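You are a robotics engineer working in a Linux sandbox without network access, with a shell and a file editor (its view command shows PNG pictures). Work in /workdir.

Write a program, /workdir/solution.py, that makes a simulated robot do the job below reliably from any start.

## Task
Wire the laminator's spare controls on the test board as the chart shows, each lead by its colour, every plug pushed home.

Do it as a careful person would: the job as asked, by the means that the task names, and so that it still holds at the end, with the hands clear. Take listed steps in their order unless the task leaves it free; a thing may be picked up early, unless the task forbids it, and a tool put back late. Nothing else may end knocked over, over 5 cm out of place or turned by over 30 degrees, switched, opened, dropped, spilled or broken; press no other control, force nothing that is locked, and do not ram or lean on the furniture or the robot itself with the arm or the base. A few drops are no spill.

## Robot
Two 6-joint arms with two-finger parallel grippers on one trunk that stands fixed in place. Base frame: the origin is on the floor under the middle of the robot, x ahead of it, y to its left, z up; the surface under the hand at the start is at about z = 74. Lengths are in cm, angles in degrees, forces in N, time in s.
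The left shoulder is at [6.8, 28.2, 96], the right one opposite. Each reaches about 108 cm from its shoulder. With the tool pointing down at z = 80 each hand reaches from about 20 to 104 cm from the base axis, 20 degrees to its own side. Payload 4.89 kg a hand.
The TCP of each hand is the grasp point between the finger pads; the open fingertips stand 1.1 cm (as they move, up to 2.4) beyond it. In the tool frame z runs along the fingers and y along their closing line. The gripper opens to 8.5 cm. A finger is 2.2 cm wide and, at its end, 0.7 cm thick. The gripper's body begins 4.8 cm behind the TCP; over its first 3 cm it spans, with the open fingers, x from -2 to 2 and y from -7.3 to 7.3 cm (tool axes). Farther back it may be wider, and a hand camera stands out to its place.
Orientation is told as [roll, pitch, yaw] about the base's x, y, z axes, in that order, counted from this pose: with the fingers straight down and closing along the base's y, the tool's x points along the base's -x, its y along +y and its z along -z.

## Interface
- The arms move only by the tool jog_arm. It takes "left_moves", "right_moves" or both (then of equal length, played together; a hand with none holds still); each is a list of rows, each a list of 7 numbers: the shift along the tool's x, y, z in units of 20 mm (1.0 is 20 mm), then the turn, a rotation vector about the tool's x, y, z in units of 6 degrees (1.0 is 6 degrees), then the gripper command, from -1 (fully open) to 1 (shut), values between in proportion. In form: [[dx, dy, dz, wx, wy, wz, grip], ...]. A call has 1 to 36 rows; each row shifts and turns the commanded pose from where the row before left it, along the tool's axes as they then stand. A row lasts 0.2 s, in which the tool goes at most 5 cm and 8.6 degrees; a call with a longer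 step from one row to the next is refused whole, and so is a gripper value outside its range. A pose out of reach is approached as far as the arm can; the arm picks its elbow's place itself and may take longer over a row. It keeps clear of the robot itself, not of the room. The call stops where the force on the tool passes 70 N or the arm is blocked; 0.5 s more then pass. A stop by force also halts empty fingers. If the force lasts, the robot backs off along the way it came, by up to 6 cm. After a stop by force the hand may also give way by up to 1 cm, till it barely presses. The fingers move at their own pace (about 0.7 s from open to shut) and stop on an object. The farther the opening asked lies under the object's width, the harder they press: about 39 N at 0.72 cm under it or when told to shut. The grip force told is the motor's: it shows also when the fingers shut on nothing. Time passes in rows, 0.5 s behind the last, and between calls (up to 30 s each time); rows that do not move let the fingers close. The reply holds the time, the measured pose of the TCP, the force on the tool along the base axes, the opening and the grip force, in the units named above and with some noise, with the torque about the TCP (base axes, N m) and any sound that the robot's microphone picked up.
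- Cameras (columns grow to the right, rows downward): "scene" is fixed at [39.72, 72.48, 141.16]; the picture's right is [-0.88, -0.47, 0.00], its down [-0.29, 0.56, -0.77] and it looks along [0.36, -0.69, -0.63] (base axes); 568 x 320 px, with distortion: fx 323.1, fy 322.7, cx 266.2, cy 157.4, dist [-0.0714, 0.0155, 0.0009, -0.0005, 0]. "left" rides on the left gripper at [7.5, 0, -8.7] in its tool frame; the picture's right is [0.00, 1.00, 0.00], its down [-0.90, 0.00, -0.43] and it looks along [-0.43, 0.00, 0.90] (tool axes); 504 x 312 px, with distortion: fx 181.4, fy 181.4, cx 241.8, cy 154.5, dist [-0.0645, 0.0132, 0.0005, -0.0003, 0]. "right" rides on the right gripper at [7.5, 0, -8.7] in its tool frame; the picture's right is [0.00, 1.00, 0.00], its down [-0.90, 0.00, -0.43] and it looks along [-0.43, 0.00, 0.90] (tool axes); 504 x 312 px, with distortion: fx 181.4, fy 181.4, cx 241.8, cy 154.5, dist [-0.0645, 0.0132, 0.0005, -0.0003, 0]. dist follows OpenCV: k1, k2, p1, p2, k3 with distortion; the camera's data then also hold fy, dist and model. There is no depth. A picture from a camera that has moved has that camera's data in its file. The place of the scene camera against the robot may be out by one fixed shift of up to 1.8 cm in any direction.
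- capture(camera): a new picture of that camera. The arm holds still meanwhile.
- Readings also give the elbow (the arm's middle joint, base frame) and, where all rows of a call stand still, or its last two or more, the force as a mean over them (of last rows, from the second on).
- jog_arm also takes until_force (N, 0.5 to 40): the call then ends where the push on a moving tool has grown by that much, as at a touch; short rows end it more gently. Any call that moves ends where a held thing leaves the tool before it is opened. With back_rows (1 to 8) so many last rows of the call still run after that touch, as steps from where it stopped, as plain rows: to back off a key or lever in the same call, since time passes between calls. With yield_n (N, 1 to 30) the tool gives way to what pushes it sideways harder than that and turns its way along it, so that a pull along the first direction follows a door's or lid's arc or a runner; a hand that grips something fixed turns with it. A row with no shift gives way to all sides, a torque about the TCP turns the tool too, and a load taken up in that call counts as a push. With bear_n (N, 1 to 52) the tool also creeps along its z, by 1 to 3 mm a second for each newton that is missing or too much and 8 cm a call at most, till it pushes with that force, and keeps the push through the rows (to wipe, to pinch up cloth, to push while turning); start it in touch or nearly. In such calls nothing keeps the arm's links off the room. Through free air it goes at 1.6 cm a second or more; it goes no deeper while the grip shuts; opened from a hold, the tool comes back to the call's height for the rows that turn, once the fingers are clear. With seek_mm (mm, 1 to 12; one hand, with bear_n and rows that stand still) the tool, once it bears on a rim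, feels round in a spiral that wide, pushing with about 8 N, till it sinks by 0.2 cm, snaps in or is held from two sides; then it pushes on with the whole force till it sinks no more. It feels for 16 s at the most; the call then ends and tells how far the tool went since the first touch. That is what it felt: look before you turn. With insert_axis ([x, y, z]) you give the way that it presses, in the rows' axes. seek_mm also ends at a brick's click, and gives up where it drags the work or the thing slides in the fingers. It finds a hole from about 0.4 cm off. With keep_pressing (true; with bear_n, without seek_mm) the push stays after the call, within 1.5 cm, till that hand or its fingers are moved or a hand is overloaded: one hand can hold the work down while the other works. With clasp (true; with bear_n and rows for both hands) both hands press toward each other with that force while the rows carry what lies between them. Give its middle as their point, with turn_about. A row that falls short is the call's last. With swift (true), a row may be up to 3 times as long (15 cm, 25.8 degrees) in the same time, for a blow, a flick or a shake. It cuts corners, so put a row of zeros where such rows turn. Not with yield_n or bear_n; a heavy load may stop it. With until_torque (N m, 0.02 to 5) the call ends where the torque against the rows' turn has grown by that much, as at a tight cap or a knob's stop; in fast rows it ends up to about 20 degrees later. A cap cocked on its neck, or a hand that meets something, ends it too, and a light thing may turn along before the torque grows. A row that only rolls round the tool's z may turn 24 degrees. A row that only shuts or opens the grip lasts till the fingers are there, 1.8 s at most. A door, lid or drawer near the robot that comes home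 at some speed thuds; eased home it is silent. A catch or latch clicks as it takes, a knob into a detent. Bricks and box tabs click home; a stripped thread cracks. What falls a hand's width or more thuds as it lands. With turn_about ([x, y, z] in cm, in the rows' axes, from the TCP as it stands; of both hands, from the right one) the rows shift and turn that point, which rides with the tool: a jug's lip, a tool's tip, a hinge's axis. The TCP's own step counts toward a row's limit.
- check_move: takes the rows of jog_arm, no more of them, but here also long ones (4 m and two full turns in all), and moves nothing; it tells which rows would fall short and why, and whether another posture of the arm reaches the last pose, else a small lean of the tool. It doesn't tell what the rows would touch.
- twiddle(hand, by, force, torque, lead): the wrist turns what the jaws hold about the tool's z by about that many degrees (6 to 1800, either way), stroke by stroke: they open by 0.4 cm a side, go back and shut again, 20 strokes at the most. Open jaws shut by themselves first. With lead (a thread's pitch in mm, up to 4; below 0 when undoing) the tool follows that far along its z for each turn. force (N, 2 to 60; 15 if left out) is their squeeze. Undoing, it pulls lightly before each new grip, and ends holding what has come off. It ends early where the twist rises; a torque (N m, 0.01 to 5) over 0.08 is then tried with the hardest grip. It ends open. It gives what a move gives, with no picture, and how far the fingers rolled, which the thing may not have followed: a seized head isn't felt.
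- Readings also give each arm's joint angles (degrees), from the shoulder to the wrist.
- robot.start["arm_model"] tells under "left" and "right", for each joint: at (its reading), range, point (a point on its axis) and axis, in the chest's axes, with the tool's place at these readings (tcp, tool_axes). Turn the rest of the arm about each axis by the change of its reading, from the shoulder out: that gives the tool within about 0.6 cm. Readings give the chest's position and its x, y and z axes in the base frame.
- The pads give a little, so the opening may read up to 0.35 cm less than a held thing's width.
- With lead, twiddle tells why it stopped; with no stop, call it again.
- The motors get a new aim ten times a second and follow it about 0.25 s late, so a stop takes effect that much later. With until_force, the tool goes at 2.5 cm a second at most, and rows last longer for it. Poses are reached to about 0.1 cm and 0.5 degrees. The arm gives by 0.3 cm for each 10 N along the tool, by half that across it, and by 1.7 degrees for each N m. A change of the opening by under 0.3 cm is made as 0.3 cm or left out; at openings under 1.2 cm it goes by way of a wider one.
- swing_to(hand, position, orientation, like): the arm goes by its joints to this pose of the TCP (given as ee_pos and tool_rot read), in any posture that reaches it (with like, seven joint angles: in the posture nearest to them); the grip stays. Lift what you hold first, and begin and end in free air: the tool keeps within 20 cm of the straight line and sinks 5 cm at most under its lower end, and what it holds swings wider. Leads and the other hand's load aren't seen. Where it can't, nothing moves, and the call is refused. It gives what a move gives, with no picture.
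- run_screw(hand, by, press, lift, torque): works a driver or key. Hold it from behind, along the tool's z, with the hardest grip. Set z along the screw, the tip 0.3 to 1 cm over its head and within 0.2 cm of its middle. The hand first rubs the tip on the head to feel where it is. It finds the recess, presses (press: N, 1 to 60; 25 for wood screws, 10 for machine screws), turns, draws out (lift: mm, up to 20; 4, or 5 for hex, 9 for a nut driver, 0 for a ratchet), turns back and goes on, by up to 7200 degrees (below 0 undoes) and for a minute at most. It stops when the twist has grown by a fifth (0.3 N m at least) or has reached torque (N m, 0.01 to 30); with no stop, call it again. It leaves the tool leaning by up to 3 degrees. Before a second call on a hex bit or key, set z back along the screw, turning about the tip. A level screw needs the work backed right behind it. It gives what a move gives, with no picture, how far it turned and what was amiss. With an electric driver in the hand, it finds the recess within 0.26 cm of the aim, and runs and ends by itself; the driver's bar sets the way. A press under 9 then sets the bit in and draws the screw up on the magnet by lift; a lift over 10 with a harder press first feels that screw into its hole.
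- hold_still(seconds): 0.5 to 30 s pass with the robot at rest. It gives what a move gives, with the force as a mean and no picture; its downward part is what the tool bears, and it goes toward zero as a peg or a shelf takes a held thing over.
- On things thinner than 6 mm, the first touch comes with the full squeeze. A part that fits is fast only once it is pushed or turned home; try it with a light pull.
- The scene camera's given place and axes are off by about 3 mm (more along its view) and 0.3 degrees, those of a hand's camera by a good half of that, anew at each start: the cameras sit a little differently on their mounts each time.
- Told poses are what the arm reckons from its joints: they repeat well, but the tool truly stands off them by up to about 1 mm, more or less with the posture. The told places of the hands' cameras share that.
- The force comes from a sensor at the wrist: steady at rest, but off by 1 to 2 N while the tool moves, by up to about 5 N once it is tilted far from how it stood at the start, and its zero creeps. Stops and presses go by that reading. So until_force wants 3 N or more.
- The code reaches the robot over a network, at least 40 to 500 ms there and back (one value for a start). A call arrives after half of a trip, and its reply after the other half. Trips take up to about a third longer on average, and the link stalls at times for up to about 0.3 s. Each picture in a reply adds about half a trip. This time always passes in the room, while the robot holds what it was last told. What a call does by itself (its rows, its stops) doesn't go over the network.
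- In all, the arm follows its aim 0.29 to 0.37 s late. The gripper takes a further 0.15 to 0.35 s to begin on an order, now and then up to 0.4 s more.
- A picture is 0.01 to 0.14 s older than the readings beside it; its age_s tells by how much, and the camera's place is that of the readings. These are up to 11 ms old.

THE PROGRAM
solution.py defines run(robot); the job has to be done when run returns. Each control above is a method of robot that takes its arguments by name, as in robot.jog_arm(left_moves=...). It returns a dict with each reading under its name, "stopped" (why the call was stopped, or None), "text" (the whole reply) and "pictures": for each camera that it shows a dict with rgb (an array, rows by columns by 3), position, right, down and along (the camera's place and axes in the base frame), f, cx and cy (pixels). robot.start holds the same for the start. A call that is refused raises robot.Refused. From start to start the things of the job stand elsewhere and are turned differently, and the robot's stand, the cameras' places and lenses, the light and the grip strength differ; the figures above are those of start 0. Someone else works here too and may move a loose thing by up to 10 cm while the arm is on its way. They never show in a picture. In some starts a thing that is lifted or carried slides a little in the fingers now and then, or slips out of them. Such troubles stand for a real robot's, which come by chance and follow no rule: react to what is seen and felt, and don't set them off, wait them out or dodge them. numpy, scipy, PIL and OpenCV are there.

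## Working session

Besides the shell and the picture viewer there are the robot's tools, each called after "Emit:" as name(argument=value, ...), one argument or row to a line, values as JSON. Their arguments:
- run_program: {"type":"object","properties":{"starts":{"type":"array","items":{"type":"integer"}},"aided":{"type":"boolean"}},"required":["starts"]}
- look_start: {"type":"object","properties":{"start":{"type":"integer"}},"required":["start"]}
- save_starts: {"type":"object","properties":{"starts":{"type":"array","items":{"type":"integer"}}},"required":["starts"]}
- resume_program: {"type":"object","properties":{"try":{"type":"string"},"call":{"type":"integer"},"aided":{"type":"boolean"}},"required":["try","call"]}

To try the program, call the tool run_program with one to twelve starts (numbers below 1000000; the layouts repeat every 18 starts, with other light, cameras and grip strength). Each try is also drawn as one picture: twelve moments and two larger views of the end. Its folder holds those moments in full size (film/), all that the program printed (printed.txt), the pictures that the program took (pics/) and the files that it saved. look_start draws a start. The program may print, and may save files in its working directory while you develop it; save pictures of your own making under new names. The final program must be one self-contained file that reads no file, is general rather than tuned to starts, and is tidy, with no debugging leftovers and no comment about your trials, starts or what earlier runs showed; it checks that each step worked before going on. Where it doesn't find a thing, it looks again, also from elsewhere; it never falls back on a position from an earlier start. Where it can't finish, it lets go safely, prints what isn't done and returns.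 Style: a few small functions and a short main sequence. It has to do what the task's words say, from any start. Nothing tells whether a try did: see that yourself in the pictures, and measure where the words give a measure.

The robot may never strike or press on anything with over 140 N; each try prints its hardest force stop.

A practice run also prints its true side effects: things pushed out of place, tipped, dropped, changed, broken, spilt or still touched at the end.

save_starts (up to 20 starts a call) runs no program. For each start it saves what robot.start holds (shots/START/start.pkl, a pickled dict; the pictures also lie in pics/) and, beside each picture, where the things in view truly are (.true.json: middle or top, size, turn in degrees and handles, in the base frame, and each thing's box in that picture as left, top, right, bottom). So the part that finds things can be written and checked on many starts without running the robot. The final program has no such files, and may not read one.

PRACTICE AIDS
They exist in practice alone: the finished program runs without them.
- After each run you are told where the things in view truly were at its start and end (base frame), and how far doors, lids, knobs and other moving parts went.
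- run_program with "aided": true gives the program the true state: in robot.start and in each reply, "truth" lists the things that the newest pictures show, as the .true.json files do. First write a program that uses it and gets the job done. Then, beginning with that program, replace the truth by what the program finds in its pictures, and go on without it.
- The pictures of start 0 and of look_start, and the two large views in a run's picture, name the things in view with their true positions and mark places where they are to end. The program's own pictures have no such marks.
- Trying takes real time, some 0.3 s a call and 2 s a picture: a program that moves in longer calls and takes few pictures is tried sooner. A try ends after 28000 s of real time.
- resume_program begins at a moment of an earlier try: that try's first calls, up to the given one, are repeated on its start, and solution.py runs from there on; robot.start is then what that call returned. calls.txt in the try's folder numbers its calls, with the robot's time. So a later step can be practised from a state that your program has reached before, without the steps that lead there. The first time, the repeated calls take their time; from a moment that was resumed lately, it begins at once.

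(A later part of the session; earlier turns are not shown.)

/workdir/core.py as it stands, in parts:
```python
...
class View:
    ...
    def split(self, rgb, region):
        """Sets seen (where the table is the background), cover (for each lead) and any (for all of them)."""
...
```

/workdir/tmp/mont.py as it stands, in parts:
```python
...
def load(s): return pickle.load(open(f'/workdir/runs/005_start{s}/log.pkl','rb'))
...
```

Emit:
run_program(
  starts=[69,70,71,72,73,74,75,76,77,78,79,80],
)

```text
start 69: the program ran to its end; ended at 1300 s after 675 calls; force stops 0; side effects: none; picture: runs/020_start69/film.png
truly, at the start (base frame, cm): blue lead middle [61.4, 20.5, 74.2]; blue plug middle [71.5, 23.6, 74.7], turned -90.0 degrees; blue plug middle [72.0, 18.5, 74.7], turned -87.0 degrees; purple lead middle [59.8, 40.9, 74.2]; purple plug middle [70.4, 42.5, 74.7], turned -97.0 degrees; purple plug middle [69.8, 36.9, 74.7], turned -97.0 degrees; red lead middle [67.7, 3.5, 74.3]; red plug middle [76.4, 9.5, 74.7], turned -71.0 degrees; red plug middle [78.2, 4.2, 74.7], turned -71.0 degrees; orange lead middle [67.5, 19.5, 74.5]; orange plug middle [78.8, 21.4, 74.7], turned -92.0 degrees; orange plug middle [75.9, 14.2, 74.7], turned -100.0 degrees; white lead middle [62.9, -12.7, 74.3]; white plug middle [73.4, -11.2, 74.7], turned -97.0 degrees; white plug middle [72.6, -16.8, 74.7], turned -97.0 degrees; yellow lead middle [72.3, -5.0, 74.3]
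truly, at the end (base frame, cm): blue lead middle [75.7, 38.3, 76.1]; blue plug middle [85.9, 41.7, 78.0], turned -90.0 degrees; blue plug middle [85.9, 35.3, 78.0], turned -90.0 degrees; purple lead middle [75.9, 24.8, 76.1]; purple plug middle [85.9, 30.5, 78.0], turned -90.0 degrees; purple plug middle [85.9, 19.3, 78.0], turned -90.0 degrees; red lead middle [76.0, 19.4, 76.0]; red plug middle [85.6, 25.7, 78.0], turned -90.0 degrees; red plug middle [85.6, 13.0, 78.0], turned -90.0 degrees; orange lead middle [75.9, 2.5, 76.1]; orange plug middle [85.6, 8.1, 78.0], turned -90.0 degrees; orange plug middle [85.6, -3.0, 78.0], turned -90.0 degrees; white lead middle [77.3, -7.8, 76.4]; white plug middle [85.6, 3.4, 78.0], turned -90.0 degrees; white plug middle [85.6, -19.0, 78.0], turned -90.0 degrees; yellow lead middle [76.4, -15.8, 76.1]

start 70: the program ran to its end; ended at 1547 s after 672 calls; force stops 0; side effects: none; picture: runs/020_start70/film.png
truly, at the start (base frame, cm): blue lead middle [68.1, 31.7, 74.3]; blue plug middle [78.7, 30.1, 74.7], turned -113.0 degrees; blue plug middle [76.5, 25.0, 74.7], turned -114.0 degrees; purple lead middle [66.3, 40.9, 74.3]; purple plug middle [76.0, 45.5, 74.7], turned -79.0 degrees; purple plug middle [77.0, 40.0, 74.7], turned -79.0 degrees; red lead middle [67.9, 13.1, 74.6]; red plug middle [77.9, 10.2, 74.8], turned -124.0 degrees; red plug middle [75.1, 5.1, 74.7], turned -122.0 degrees; orange lead middle [68.0, 14.0, 74.3]; orange plug middle [75.6, 20.2, 74.7], turned -74.0 degrees; orange plug middle [79.2, 14.9, 74.7], turned -72.0 degrees; white lead middle [61.2, -9.8, 74.2]; white plug middle [70.4, -4.7, 74.7], turned -76.0 degrees; white plug middle [71.7, -10.1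, 74.7], turned -76.0 degrees; yellow lead middle [72.6, -5.1, 74.3]
truly, at the end (base frame, cm): blue lead middle [75.7, 38.4, 76.1]; blue plug middle [85.9, 41.7, 78.0], turned -90.0 degrees; blue plug middle [85.8, 35.3, 78.0], turned -90.0 degrees; purple lead middle [75.9, 24.9, 76.1]; purple plug middle [85.9, 30.5, 78.0], turned -90.0 degrees; purple plug middle [85.9, 19.3, 78.0], turned -90.0 degrees; red lead middle [76.0, 19.3, 76.0]; red plug middle [85.6, 25.7, 78.0], turned -90.0 degrees; red plug middle [85.6, 13.0, 78.0], turned -90.0 degrees; orange lead middle [75.9, 2.5, 76.1]; orange plug middle [85.6, 8.2, 78.0], turned -90.0 degrees; orange plug middle [85.6, -3.0, 78.0], turned -90.0 degrees; white lead middle [77.3, -7.8, 76.4]; white plug middle [85.6, 3.4, 78.0], turned -90.0 degrees; white plug middle [85.6, -19.0, 78.0], turned -91.0 degrees; yellow lead middle [76.4, -15.9, 76.0]

start 71: the program ran to its end; ended at 1565 s after 699 calls; force stops 0; side effects: none; picture: runs/020_start71/film.png
truly, at the start (base frame, cm): blue lead middle [70.7, 30.6, 74.3]; blue plug middle [81.4, 29.8, 74.7], turned -109.0 degrees; blue plug middle [79.6, 24.5, 74.7], turned -109.0 degrees; purple lead middle [69.7, 40.9, 74.3]; purple plug middle [79.6, 45.0, 74.7], turned -82.0 degrees; purple plug middle [80.3, 39.5, 74.7], turned -82.0 degrees; red lead middle [66.3, 4.3, 74.3]; red plug middle [76.1, 7.9, 74.7], turned -86.0 degrees; red plug middle [76.6, 2.3, 74.7], turned -86.0 degrees; orange lead middle [70.2, 18.5, 74.3]; orange plug middle [80.5, 20.0, 74.7], turned -97.0 degrees; orange plug middle [79.9, 14.5, 74.7], turned -97.0 degrees; white lead middle [64.3, -20.8, 74.3]; white plug middle [72.5,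 -14.2, 74.7], turned -66.0 degrees; white plug middle [74.8, -19.3, 74.7], turned -66.0 degrees; yellow lead middle [71.9, -9.2, 74.3]
truly, at the end (base frame, cm): blue lead middle [75.7, 38.4, 76.1]; blue plug middle [85.9, 41.7, 78.0], turned -90.0 degrees; blue plug middle [85.9, 35.3, 78.0], turned -90.0 degrees; purple lead middle [75.9, 24.8, 76.1]; purple plug middle [85.9, 30.5, 78.0], turned -90.0 degrees; purple plug middle [85.9, 19.3, 78.0], turned -90.0 degrees; red lead middle [76.0, 19.4, 76.0]; red plug middle [85.6, 25.7, 78.0], turned -90.0 degrees; red plug middle [85.6, 13.0, 78.0], turned -90.0 degrees; orange lead middle [75.9, 2.5, 76.1]; orange plug middle [85.6, 8.2, 78.0], turned -90.0 degrees; orange plug middle [85.6, -3.0, 78.0], turned -90.0 degrees; white lead middle [77.3, -7.8, 76.5]; white plug middle [85.6, 3.4, 78.0], turned -90.0 degrees; white plug middle [85.6, -19.0, 78.0], turned -90.0 degrees; yellow lead middle [76.4, -15.8, 76.1]

start 72: the program ran to its end; ended at 1487 s after 737 calls; force stops 0; side effects: none; picture: runs/020_start72/film.png
truly, at the start (base frame, cm): blue lead middle [69.6, 33.0, 74.3]; blue plug middle [80.1, 30.6, 74.7], turned -118.0 degrees; blue plug middle [77.5, 25.7, 74.7], turned -118.0 degrees; purple lead middle [64.0, 43.4, 74.3]; purple plug middle [74.6, 43.5, 74.7], turned -104.0 degrees; purple plug middle [73.2, 38.0, 74.7], turned -104.0 degrees; red lead middle [67.4, 5.9, 74.3]; red plug middle [77.6, 8.2, 74.7], turned -93.0 degrees; red plug middle [77.3, 2.6, 74.7], turned -93.0 degrees; orange lead middle [71.5, 13.1, 74.3]; orange plug middle [81.1, 17.3, 74.7], turned -82.0 degrees; orange plug middle [81.9, 11.7, 74.7], turned -82.0 degrees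; white lead middle [64.6, -9.2, 74.4]; white plug middle [74.7, -11.4, 74.7], turned -116.0 degrees; white plug middle [72.5, -16.5, 74.7], turned -120.0 degrees; yellow lead middle [65.6, -4.0, 74.4]
truly, at the end (base frame, cm): blue lead middle [75.7, 38.4, 76.1]; blue plug middle [85.9, 41.7, 78.0], turned -90.0 degrees; blue plug middle [85.9, 35.3, 78.0], turned -90.0 degrees; purple lead middle [75.9, 24.9, 76.1]; purple plug middle [85.9, 30.5, 78.0], turned -90.0 degrees; purple plug middle [85.8, 19.3, 78.0], turned -90.0 degrees; red lead middle [76.0, 19.3, 76.0]; red plug middle [85.6, 25.7, 78.0], turned -90.0 degrees; red plug middle [85.6, 13.0, 78.0], turned -90.0 degrees; orange lead middle [75.9, 2.5, 76.1]; orange plug middle [85.6, 8.2, 78.0], turned -90.0 degrees; orange plug middle [85.6, -3.0, 78.0], turned -90.0 degrees; white lead middle [77.3, -7.8, 76.4]; white plug middle [85.6, 3.3, 78.0], turned -90.0 degrees; white plug middle [85.6, -19.0, 78.0], turned -90.0 degrees; yellow lead middle [76.4, -15.8, 76.0]

start 73: the program ran to its end; ended at 1478 s after 739 calls; force stops 0; side effects: none; picture: runs/020_start73/film.png
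truly, at the start (base frame, cm): blue lead middle [70.4, 29.6, 74.3]; blue plug middle [81.0, 33.0, 74.7], turned -97.0 degrees; blue plug middle [80.3, 27.5, 74.7], turned -97.0 degrees; purple lead middle [61.9, 33.5, 74.3]; purple plug middle [70.7, 39.4, 74.7], turned -71.0 degrees; purple plug middle [72.5, 34.1, 74.7], turned -71.0 degrees; red lead middle [68.6, 7.0, 74.3]; red plug middle [78.6, 10.4, 74.7], turned -87.0 degrees; red plug middle [78.9, 4.8, 74.7], turned -87.0 degrees; orange lead middle [71.6, 15.8, 74.3]; orange plug middle [81.4, 19.6, 74.7], turned -84.0 degrees; orange plug middle [82.0, 14.0, 74.7], turned -84.0 degrees; white lead middle [72.5, -9.8, 74.3]; white plug middle [82.5, -13.4, 74.7], turned -124.0 degrees; white plug middle [79.1, -17.8, 74.7], turned -126.0 degrees; yellow lead middle [70.4, -0.3, 74.6]
truly, at the end (base frame, cm): blue lead middle [75.9, 36.8, 76.1]; blue plug middle [85.8, 41.7, 78.0], turned -90.0 degrees; blue plug middle [85.8, 35.3, 78.0], turned -90.0 degrees; purple lead middle [75.9, 24.9, 76.1]; purple plug middle [85.8, 30.5, 78.0], turned -90.0 degrees; purple plug middle [85.8, 19.4, 78.0], turned -90.0 degrees; red lead middle [76.0, 19.3, 76.0]; red plug middle [85.6, 25.7, 78.0], turned -90.0 degrees; red plug middle [85.6, 13.0, 78.0], turned -90.0 degrees; orange lead middle [75.9, 2.5, 76.1]; orange plug middle [85.6, 8.2, 78.0], turned -90.0 degrees; orange plug middle [85.6, -3.0, 78.0], turned -90.0 degrees; white lead middle [77.3, -8.1, 76.6]; white plug middle [85.6, 3.4, 78.0], turned -90.0 degrees; white plug middle [85.6, -18.9, 78.0], turned -90.0 degrees; yellow lead middle [78.5, -15.6, 77.9]

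start 74: the program ran to its end; ended at 1493 s after 727 calls; force stops 0; side effects: none; picture: runs/020_start74/film.png
truly, at the start (base frame, cm): blue lead middle [65.2, 34.8, 74.5]; blue plug middle [75.3, 31.1, 74.7], turned -121.0 degrees; blue plug middle [72.3, 26.7, 74.7], turned -126.0 degrees; purple lead middle [71.9, 39.0, 74.3]; purple plug middle [82.3, 41.7, 74.7], turned -91.0 degrees; purple plug middle [82.2, 36.1, 74.7], turned -92.0 degrees; red lead middle [66.5, 7.7, 74.3]; red plug middle [76.7, 10.1, 74.7], turned -93.0 degrees; red plug middle [76.5, 4.5, 74.7], turned -93.0 degrees; orange lead middle [67.0, 16.8, 74.3]; orange plug middle [76.4, 21.4, 74.7], turned -79.0 degrees; orange plug middle [77.5, 15.9, 74.7], turned -79.0 degrees; white lead middle [62.9, -9.0, 74.3]; white plug middle [72.6, -4.0, 74.7], turned -77.0 degrees; white plug middle [73.3, -10.9, 74.7], turned -84.0 degrees; yellow lead middle [70.5, -3.6, 74.3]
truly, at the end (base frame, cm): blue lead middle [75.7, 38.4, 76.1]; blue plug middle [85.9, 41.7, 78.0], turned -90.0 degrees; blue plug middle [85.9, 35.3, 78.0], turned -90.0 degrees; purple lead middle [75.9, 24.9, 76.1]; purple plug middle [85.9, 30.5, 78.0], turned -90.0 degrees; purple plug middle [85.8, 19.3, 78.0], turned -90.0 degrees; red lead middle [76.0, 19.3, 76.0]; red plug middle [85.6, 25.7, 78.0], turned -90.0 degrees; red plug middle [85.6, 13.0, 78.0], turned -90.0 degrees; orange lead middle [75.9, 2.5, 76.0]; orange plug middle [85.6, 8.2, 78.0], turned -90.0 degrees; orange plug middle [85.6, -3.0, 78.0], turned -90.0 degrees; white lead middle [77.3, -7.8, 76.4]; white plug middle [85.6, 3.4, 78.0], turned -90.0 degrees; white plug middle [85.6, -19.0, 78.0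], turned -90.0 degrees; yellow lead middle [76.4, -15.8, 76.0]

start 75: the program ran to its end; ended at 1458 s after 673 calls; force stops 0; side effects: none; picture: runs/020_start75/film.png
truly, at the start (base frame, cm): blue lead middle [71.1, 30.9, 74.3]; blue plug middle [81.8, 31.4, 74.7], turned -102.0 degrees; blue plug middle [80.6, 25.9, 74.7], turned -102.0 degrees; purple lead middle [67.3, 41.7, 74.3]; purple plug middle [77.0, 46.2, 74.7], turned -81.0 degrees; purple plug middle [77.9, 40.7, 74.7], turned -81.0 degrees; red lead middle [67.7, 7.6, 74.3]; red plug middle [77.9, 9.9, 74.7], turned -94.0 degrees; red plug middle [77.6, 4.3, 74.7], turned -94.0 degrees; orange lead middle [71.6, 14.9, 74.3]; orange plug middle [80.8, 19.9, 74.7], turned -77.0 degrees; orange plug middle [82.1, 14.5, 74.7], turned -77.0 degrees; white lead middle [72.0, -16.8, 74.3]; white plug middle [82.2, -13.9, 74.7], turned -89.0 degrees; white plug middle [82.2, -19.5, 74.7], turned -89.0 degrees; yellow lead middle [71.5, -7.6, 74.3]
truly, at the end (base frame, cm): blue lead middle [75.7, 38.4, 76.1]; blue plug middle [85.9, 41.7, 78.0], turned -90.0 degrees; blue plug middle [85.9, 35.3, 78.0], turned -90.0 degrees; purple lead middle [75.9, 24.9, 76.2]; purple plug middle [85.8, 30.5, 78.0], turned -90.0 degrees; purple plug middle [85.9, 19.3, 78.0], turned -90.0 degrees; red lead middle [76.0, 19.4, 76.1]; red plug middle [85.6, 25.7, 78.1], turned -90.0 degrees; red plug middle [85.6, 13.0, 78.0], turned -90.0 degrees; orange lead middle [75.9, 2.5, 76.1]; orange plug middle [85.6, 8.2, 78.0], turned -90.0 degrees; orange plug middle [85.6, -3.0, 78.0], turned -90.0 degrees; white lead middle [77.3, -7.8, 76.4]; white plug middle [85.6, 3.3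, 78.0], turned -90.0 degrees; white plug middle [85.6, -19.0, 78.0], turned -91.0 degrees; yellow lead middle [76.4, -15.8, 76.1]

start 76: the program ran to its end; ended at 1394 s after 672 calls; force stops 0; side effects: none; picture: runs/020_start76/film.png
truly, at the start (base frame, cm): blue lead middle [63.8, 30.4, 74.3]; blue plug middle [74.4, 32.5, 74.7], turned -93.0 degrees; blue plug middle [74.1, 27.0, 74.7], turned -93.0 degrees; purple lead middle [67.3, 44.5, 74.3]; purple plug middle [77.7, 46.7, 74.7], turned -93.0 degrees; purple plug middle [77.4, 41.1, 74.7], turned -93.0 degrees; red lead middle [70.4, 2.9, 74.3]; red plug middle [80.0, 7.3, 74.7], turned -81.0 degrees; red plug middle [80.8, 1.7, 74.7], turned -81.0 degrees; orange lead middle [70.2, 15.3, 74.3]; orange plug middle [79.2, 20.6, 74.7], turned -75.0 degrees; orange plug middle [80.7, 15.2, 74.7], turned -75.0 degrees; white lead middle [65.7, -11.8, 74.4]; white plug middle [75.9, -12.5, 74.7], turned -110.0 degrees; white plug middle [74.7, -17.7, 74.7], turned -108.0 degrees; yellow lead middle [68.7, -6.1, 74.4]
truly, at the end (base frame, cm): blue lead middle [75.7, 38.4, 76.1]; blue plug middle [85.9, 41.7, 78.0], turned -90.0 degrees; blue plug middle [85.9, 35.3, 78.0], turned -90.0 degrees; purple lead middle [75.9, 24.9, 76.1]; purple plug middle [85.9, 30.5, 78.0], turned -90.0 degrees; purple plug middle [85.8, 19.3, 78.0], turned -90.0 degrees; red lead middle [76.0, 19.4, 75.9]; red plug middle [85.6, 25.7, 78.0], turned -90.0 degrees; red plug middle [85.6, 13.0, 77.9], turned -90.0 degrees; orange lead middle [75.9, 2.5, 76.1]; orange plug middle [85.6, 8.2, 78.0], turned -90.0 degrees; orange plug middle [85.6, -3.0, 78.0], turned -90.0 degrees;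 white lead middle [77.3, -7.9, 76.5]; white plug middle [85.6, 3.4, 78.0], turned -90.0 degrees; white plug middle [85.6, -19.0, 78.0], turned -90.0 degrees; yellow lead middle [76.4, -15.9, 76.1]

start 77: the program ran to its end; ended at 1384 s after 694 calls; force stops 0; side effects: none; picture: runs/020_start77/film.png
truly, at the start (base frame, cm): blue lead middle [67.9, 28.0, 74.3]; blue plug middle [77.8, 32.0, 74.7], turned -81.0 degrees; blue plug middle [78.6, 27.3, 74.7], turned -82.0 degrees; purple lead middle [70.0, 41.5, 74.3]; purple plug middle [79.9, 45.6, 74.7], turned -82.0 degrees; purple plug middle [80.6, 40.1, 74.7], turned -82.0 degrees; red lead middle [69.9, 5.7, 74.3]; red plug middle [79.8, 9.2, 74.7], turned -86.0 degrees; red plug middle [80.2, 3.6, 74.7], turned -86.0 degrees; orange lead middle [72.1, 21.1, 74.3]; orange plug middle [82.6, 19.8, 74.7], turned -112.0 degrees; orange plug middle [80.3, 14.6, 74.7], turned -112.0 degrees; white lead middle [71.4, -17.0, 74.3]; white plug middle [81.1, -12.1, 74.7], turned -75.0 degrees; white plug middle [81.7, -17.7, 74.7], turned -80.0 degrees; yellow lead middle [64.2, -2.3, 74.3]
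truly, at the end (base frame, cm): blue lead middle [75.7, 38.4, 76.1]; blue plug middle [85.9, 41.7, 78.0], turned -90.0 degrees; blue plug middle [85.9, 35.3, 78.0], turned -90.0 degrees; purple lead middle [75.9, 24.9, 76.1]; purple plug middle [85.9, 30.5, 78.0], turned -90.0 degrees; purple plug middle [85.9, 19.3, 78.0], turned -90.0 degrees; red lead middle [76.0, 19.3, 76.0]; red plug middle [85.6, 25.7, 78.0], turned -90.0 degrees; red plug middle [85.6, 13.0, 78.0], turned -91.0 degrees; orange lead middle [75.9, 2.5, 76.1]; orange plug middle [85.6, 8.2, 78.0], turned -90.0 degrees; orange plug middle [85.6, -3.0, 78.0], turned -90.0 degrees; white lead middle [77.3, -7.9, 76.5]; white plug middle [85.6, 3.4, 78.0], turned -90.0 degrees; white plug middle [85.6, -19.0, 78.0], turned -90.0 degrees; yellow lead middle [76.4, -15.8, 76.1]

start 78: the program ran to its end; ended at 1314 s after 686 calls; force stops 0; side effects: none; picture: runs/020_start78/film.png
truly, at the start (base frame, cm): blue lead middle [69.8, 24.5, 74.5]; blue plug middle [78.8, 30.6, 74.7], turned -68.0 degrees; blue plug middle [80.4, 25.3, 74.7], turned -72.0 degrees; purple lead middle [69.9, 43.3, 74.3]; purple plug middle [80.5, 42.2, 74.7], turned -111.0 degrees; purple plug middle [78.5, 37.0, 74.7], turned -111.0 degrees; red lead middle [70.6, 12.1, 74.3]; red plug middle [81.0, 10.6, 74.7], turned -114.0 degrees; red plug middle [78.7, 5.5, 74.7], turned -115.0 degrees; orange lead middle [72.2, 19.2, 74.3]; orange plug middle [82.5, 20.3, 74.7], turned -98.0 degrees; orange plug middle [81.8, 15.2, 74.7], turned -96.0 degrees; white lead middle [64.3, -15.9, 74.4]; white plug middle [73.5, -10.6, 74.7], turned -75.0 degrees; white plug middle [74.9, -16.0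, 74.7], turned -77.0 degrees; yellow lead middle [71.4, -6.7, 74.3]
truly, at the end (base frame, cm): blue lead middle [75.7, 38.4, 76.1]; blue plug middle [85.9, 41.7, 78.0], turned -90.0 degrees; blue plug middle [85.9, 35.3, 78.0], turned -90.0 degrees; purple lead middle [75.9, 24.8, 76.1]; purple plug middle [85.9, 30.5, 78.0], turned -90.0 degrees; purple plug middle [85.9, 19.3, 78.0], turned -90.0 degrees; red lead middle [76.0, 19.3, 76.0]; red plug middle [85.6, 25.7, 78.0], turned -90.0 degrees; red plug middle [85.6, 13.0, 78.0], turned -90.0 degrees; orange lead middle [75.9, 2.6, 76.0]; orange plug middle [85.6, 8.2, 77.9], turned -91.0 degrees; orange plug middle [85.6, -3.0, 78.0], turned -90.0 degrees; white lead middle [77.3, -7.8, 76.4]; white plug middle [85.6, 3.3, 78.0], turned -90.0 degrees; white plug middle [85.6, -19.0, 78.0], turned -91.0 degrees; yellow lead middle [76.4, -15.8, 76.0]

start 79: the program ran to its end; ended at 1365 s after 691 calls; force stops 0; side effects: none; picture: runs/020_start79/film.png
truly, at the start (base frame, cm): blue lead middle [63.0, 26.4, 74.3]; blue plug middle [72.9, 30.5, 74.7], turned -83.0 degrees; blue plug middle [73.6, 24.9, 74.7], turned -83.0 degrees; purple lead middle [62.9, 42.1, 74.3]; purple plug middle [73.6, 43.0, 74.7], turned -101.0 degrees; purple plug middle [72.6, 37.5, 74.7], turned -101.0 degrees; red lead middle [69.4, 9.1, 74.3]; red plug middle [80.0, 10.3, 74.7], turned -98.0 degrees; red plug middle [78.9, 4.8, 74.7], turned -100.0 degrees; orange lead middle [70.8, 17.0, 74.3]; orange plug middle [80.4, 21.0, 74.7], turned -82.0 degrees; orange plug middle [81.3, 15.5, 74.7], turned -83.0 degrees; white lead middle [70.5, -20.9, 74.3]; white plug middle [79.1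, -14.6, 74.7], turned -69.0 degrees; white plug middle [80.9, -19.9, 74.7], turned -69.0 degrees; yellow lead middle [70.7, -5.9, 74.3]
truly, at the end (base frame, cm): blue lead middle [75.7, 38.4, 76.1]; blue plug middle [85.9, 41.7, 78.0], turned -90.0 degrees; blue plug middle [85.9, 35.3, 78.0], turned -90.0 degrees; purple lead middle [75.9, 24.9, 76.1]; purple plug middle [85.9, 30.5, 78.0], turned -90.0 degrees; purple plug middle [85.9, 19.3, 78.0], turned -90.0 degrees; red lead middle [76.0, 19.3, 76.0]; red plug middle [85.6, 25.7, 78.0], turned -90.0 degrees; red plug middle [85.6, 13.0, 78.0], turned -90.0 degrees; orange lead middle [75.9, 2.5, 76.0]; orange plug middle [85.6, 8.2, 78.0], turned -90.0 degrees; orange plug middle [85.6, -3.0, 78.0], turned -90.0 degrees; white lead middle [77.4, -7.7, 76.3]; white plug middle [85.6, 3.4, 78.0], turned -90.0 degrees; white plug middle [85.6, -19.0, 78.0], turned -91.0 degrees; yellow lead middle [76.4, -15.8, 76.0]

start 80: the program ran to its end; ended at 1589 s after 743 calls; force stops 0; side effects: none; picture: runs/020_start80/film.png
truly, at the start (base frame, cm): blue lead middle [65.7, 30.9, 74.3]; blue plug middle [76.5, 31.2, 74.7], turned -104.0 degrees; blue plug middle [75.1, 25.8, 74.7], turned -104.0 degrees; purple lead middle [69.3, 45.2, 74.3]; purple plug middle [80.0, 44.8, 74.7], turned -107.0 degrees; purple plug middle [78.3, 39.5, 74.7], turned -107.0 degrees; red lead middle [68.3, 7.7, 74.3]; red plug middle [78.8, 8.0, 74.7], turned -104.0 degrees; red plug middle [77.4, 2.5, 74.7], turned -104.0 degrees; orange lead middle [72.0, 21.7, 74.3]; orange plug middle [82.2, 23.9, 74.7], turned -94.0 degrees; orange plug middle [81.9, 18.3, 74.7], turned -94.0 degrees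; white lead middle [63.2, -8.6, 74.3]; white plug middle [73.2, -11.9, 74.7], turned -123.0 degrees; white plug middle [70.1, -16.7, 74.7], turned -126.0 degrees; yellow lead middle [71.2, -5.1, 74.3]
truly, at the end (base frame, cm): blue lead middle [75.7, 38.4, 76.1]; blue plug middle [85.8, 41.7, 78.0], turned -90.0 degrees; blue plug middle [85.8, 35.3, 78.0], turned -90.0 degrees; purple lead middle [75.9, 24.8, 76.1]; purple plug middle [85.8, 30.5, 78.0], turned -90.0 degrees; purple plug middle [85.8, 19.4, 78.0], turned -90.0 degrees; red lead middle [76.0, 19.4, 76.0]; red plug middle [85.6, 25.7, 78.0], turned -90.0 degrees; red plug middle [85.6, 13.0, 78.0], turned -90.0 degrees; orange lead middle [75.9, 2.6, 76.1]; orange plug middle [85.6, 8.2, 78.0], turned -90.0 degrees; orange plug middle [85.6, -3.0, 78.0], turned -90.0 degrees; white lead middle [77.3, -7.8, 76.4]; white plug middle [85.6, 3.4, 78.0], turned -90.0 degrees; white plug middle [85.6, -18.9, 78.0], turned -91.0 degrees; yellow lead middle [76.4, -15.8, 76.1]
```

```bash
cd /workdir && cat runs/020_start*/printed.txt | wc -c && python - <<'E'
import glob,cv2,numpy as np
ims=[]
for s in range(69,81):
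    fs=[f for f in sorted(glob.glob(f'runs/020_start{s}/pics/*_right.png'),key=lambda f:int(f.split('/')[-1].split('_')[0]))][-8:]
    import json
    ys=[json.load(open(f[:-4]+'.json'))['position'][1] for f in fs]
    f=fs[int(np.argmin(np.abs(np.array(ys)+23.8)))]
    im=np.ascontiguousarray(cv2.imread(f)[::-1,::-1][105:290,40:490]); im=cv2.resize(im,None,fx=1.4,fy=1.4,interpolation=cv2.INTER_CUBIC)
    cv2.putText(im,str(s),(5,250),0,0.7,(255,255,255),2); ims.append(im)
cv2.imwrite('tmp/a.png',np.vstack([np.hstack(ims[k:k+3]) for k in range(0,12,3)]))
E
```

```text
0
```

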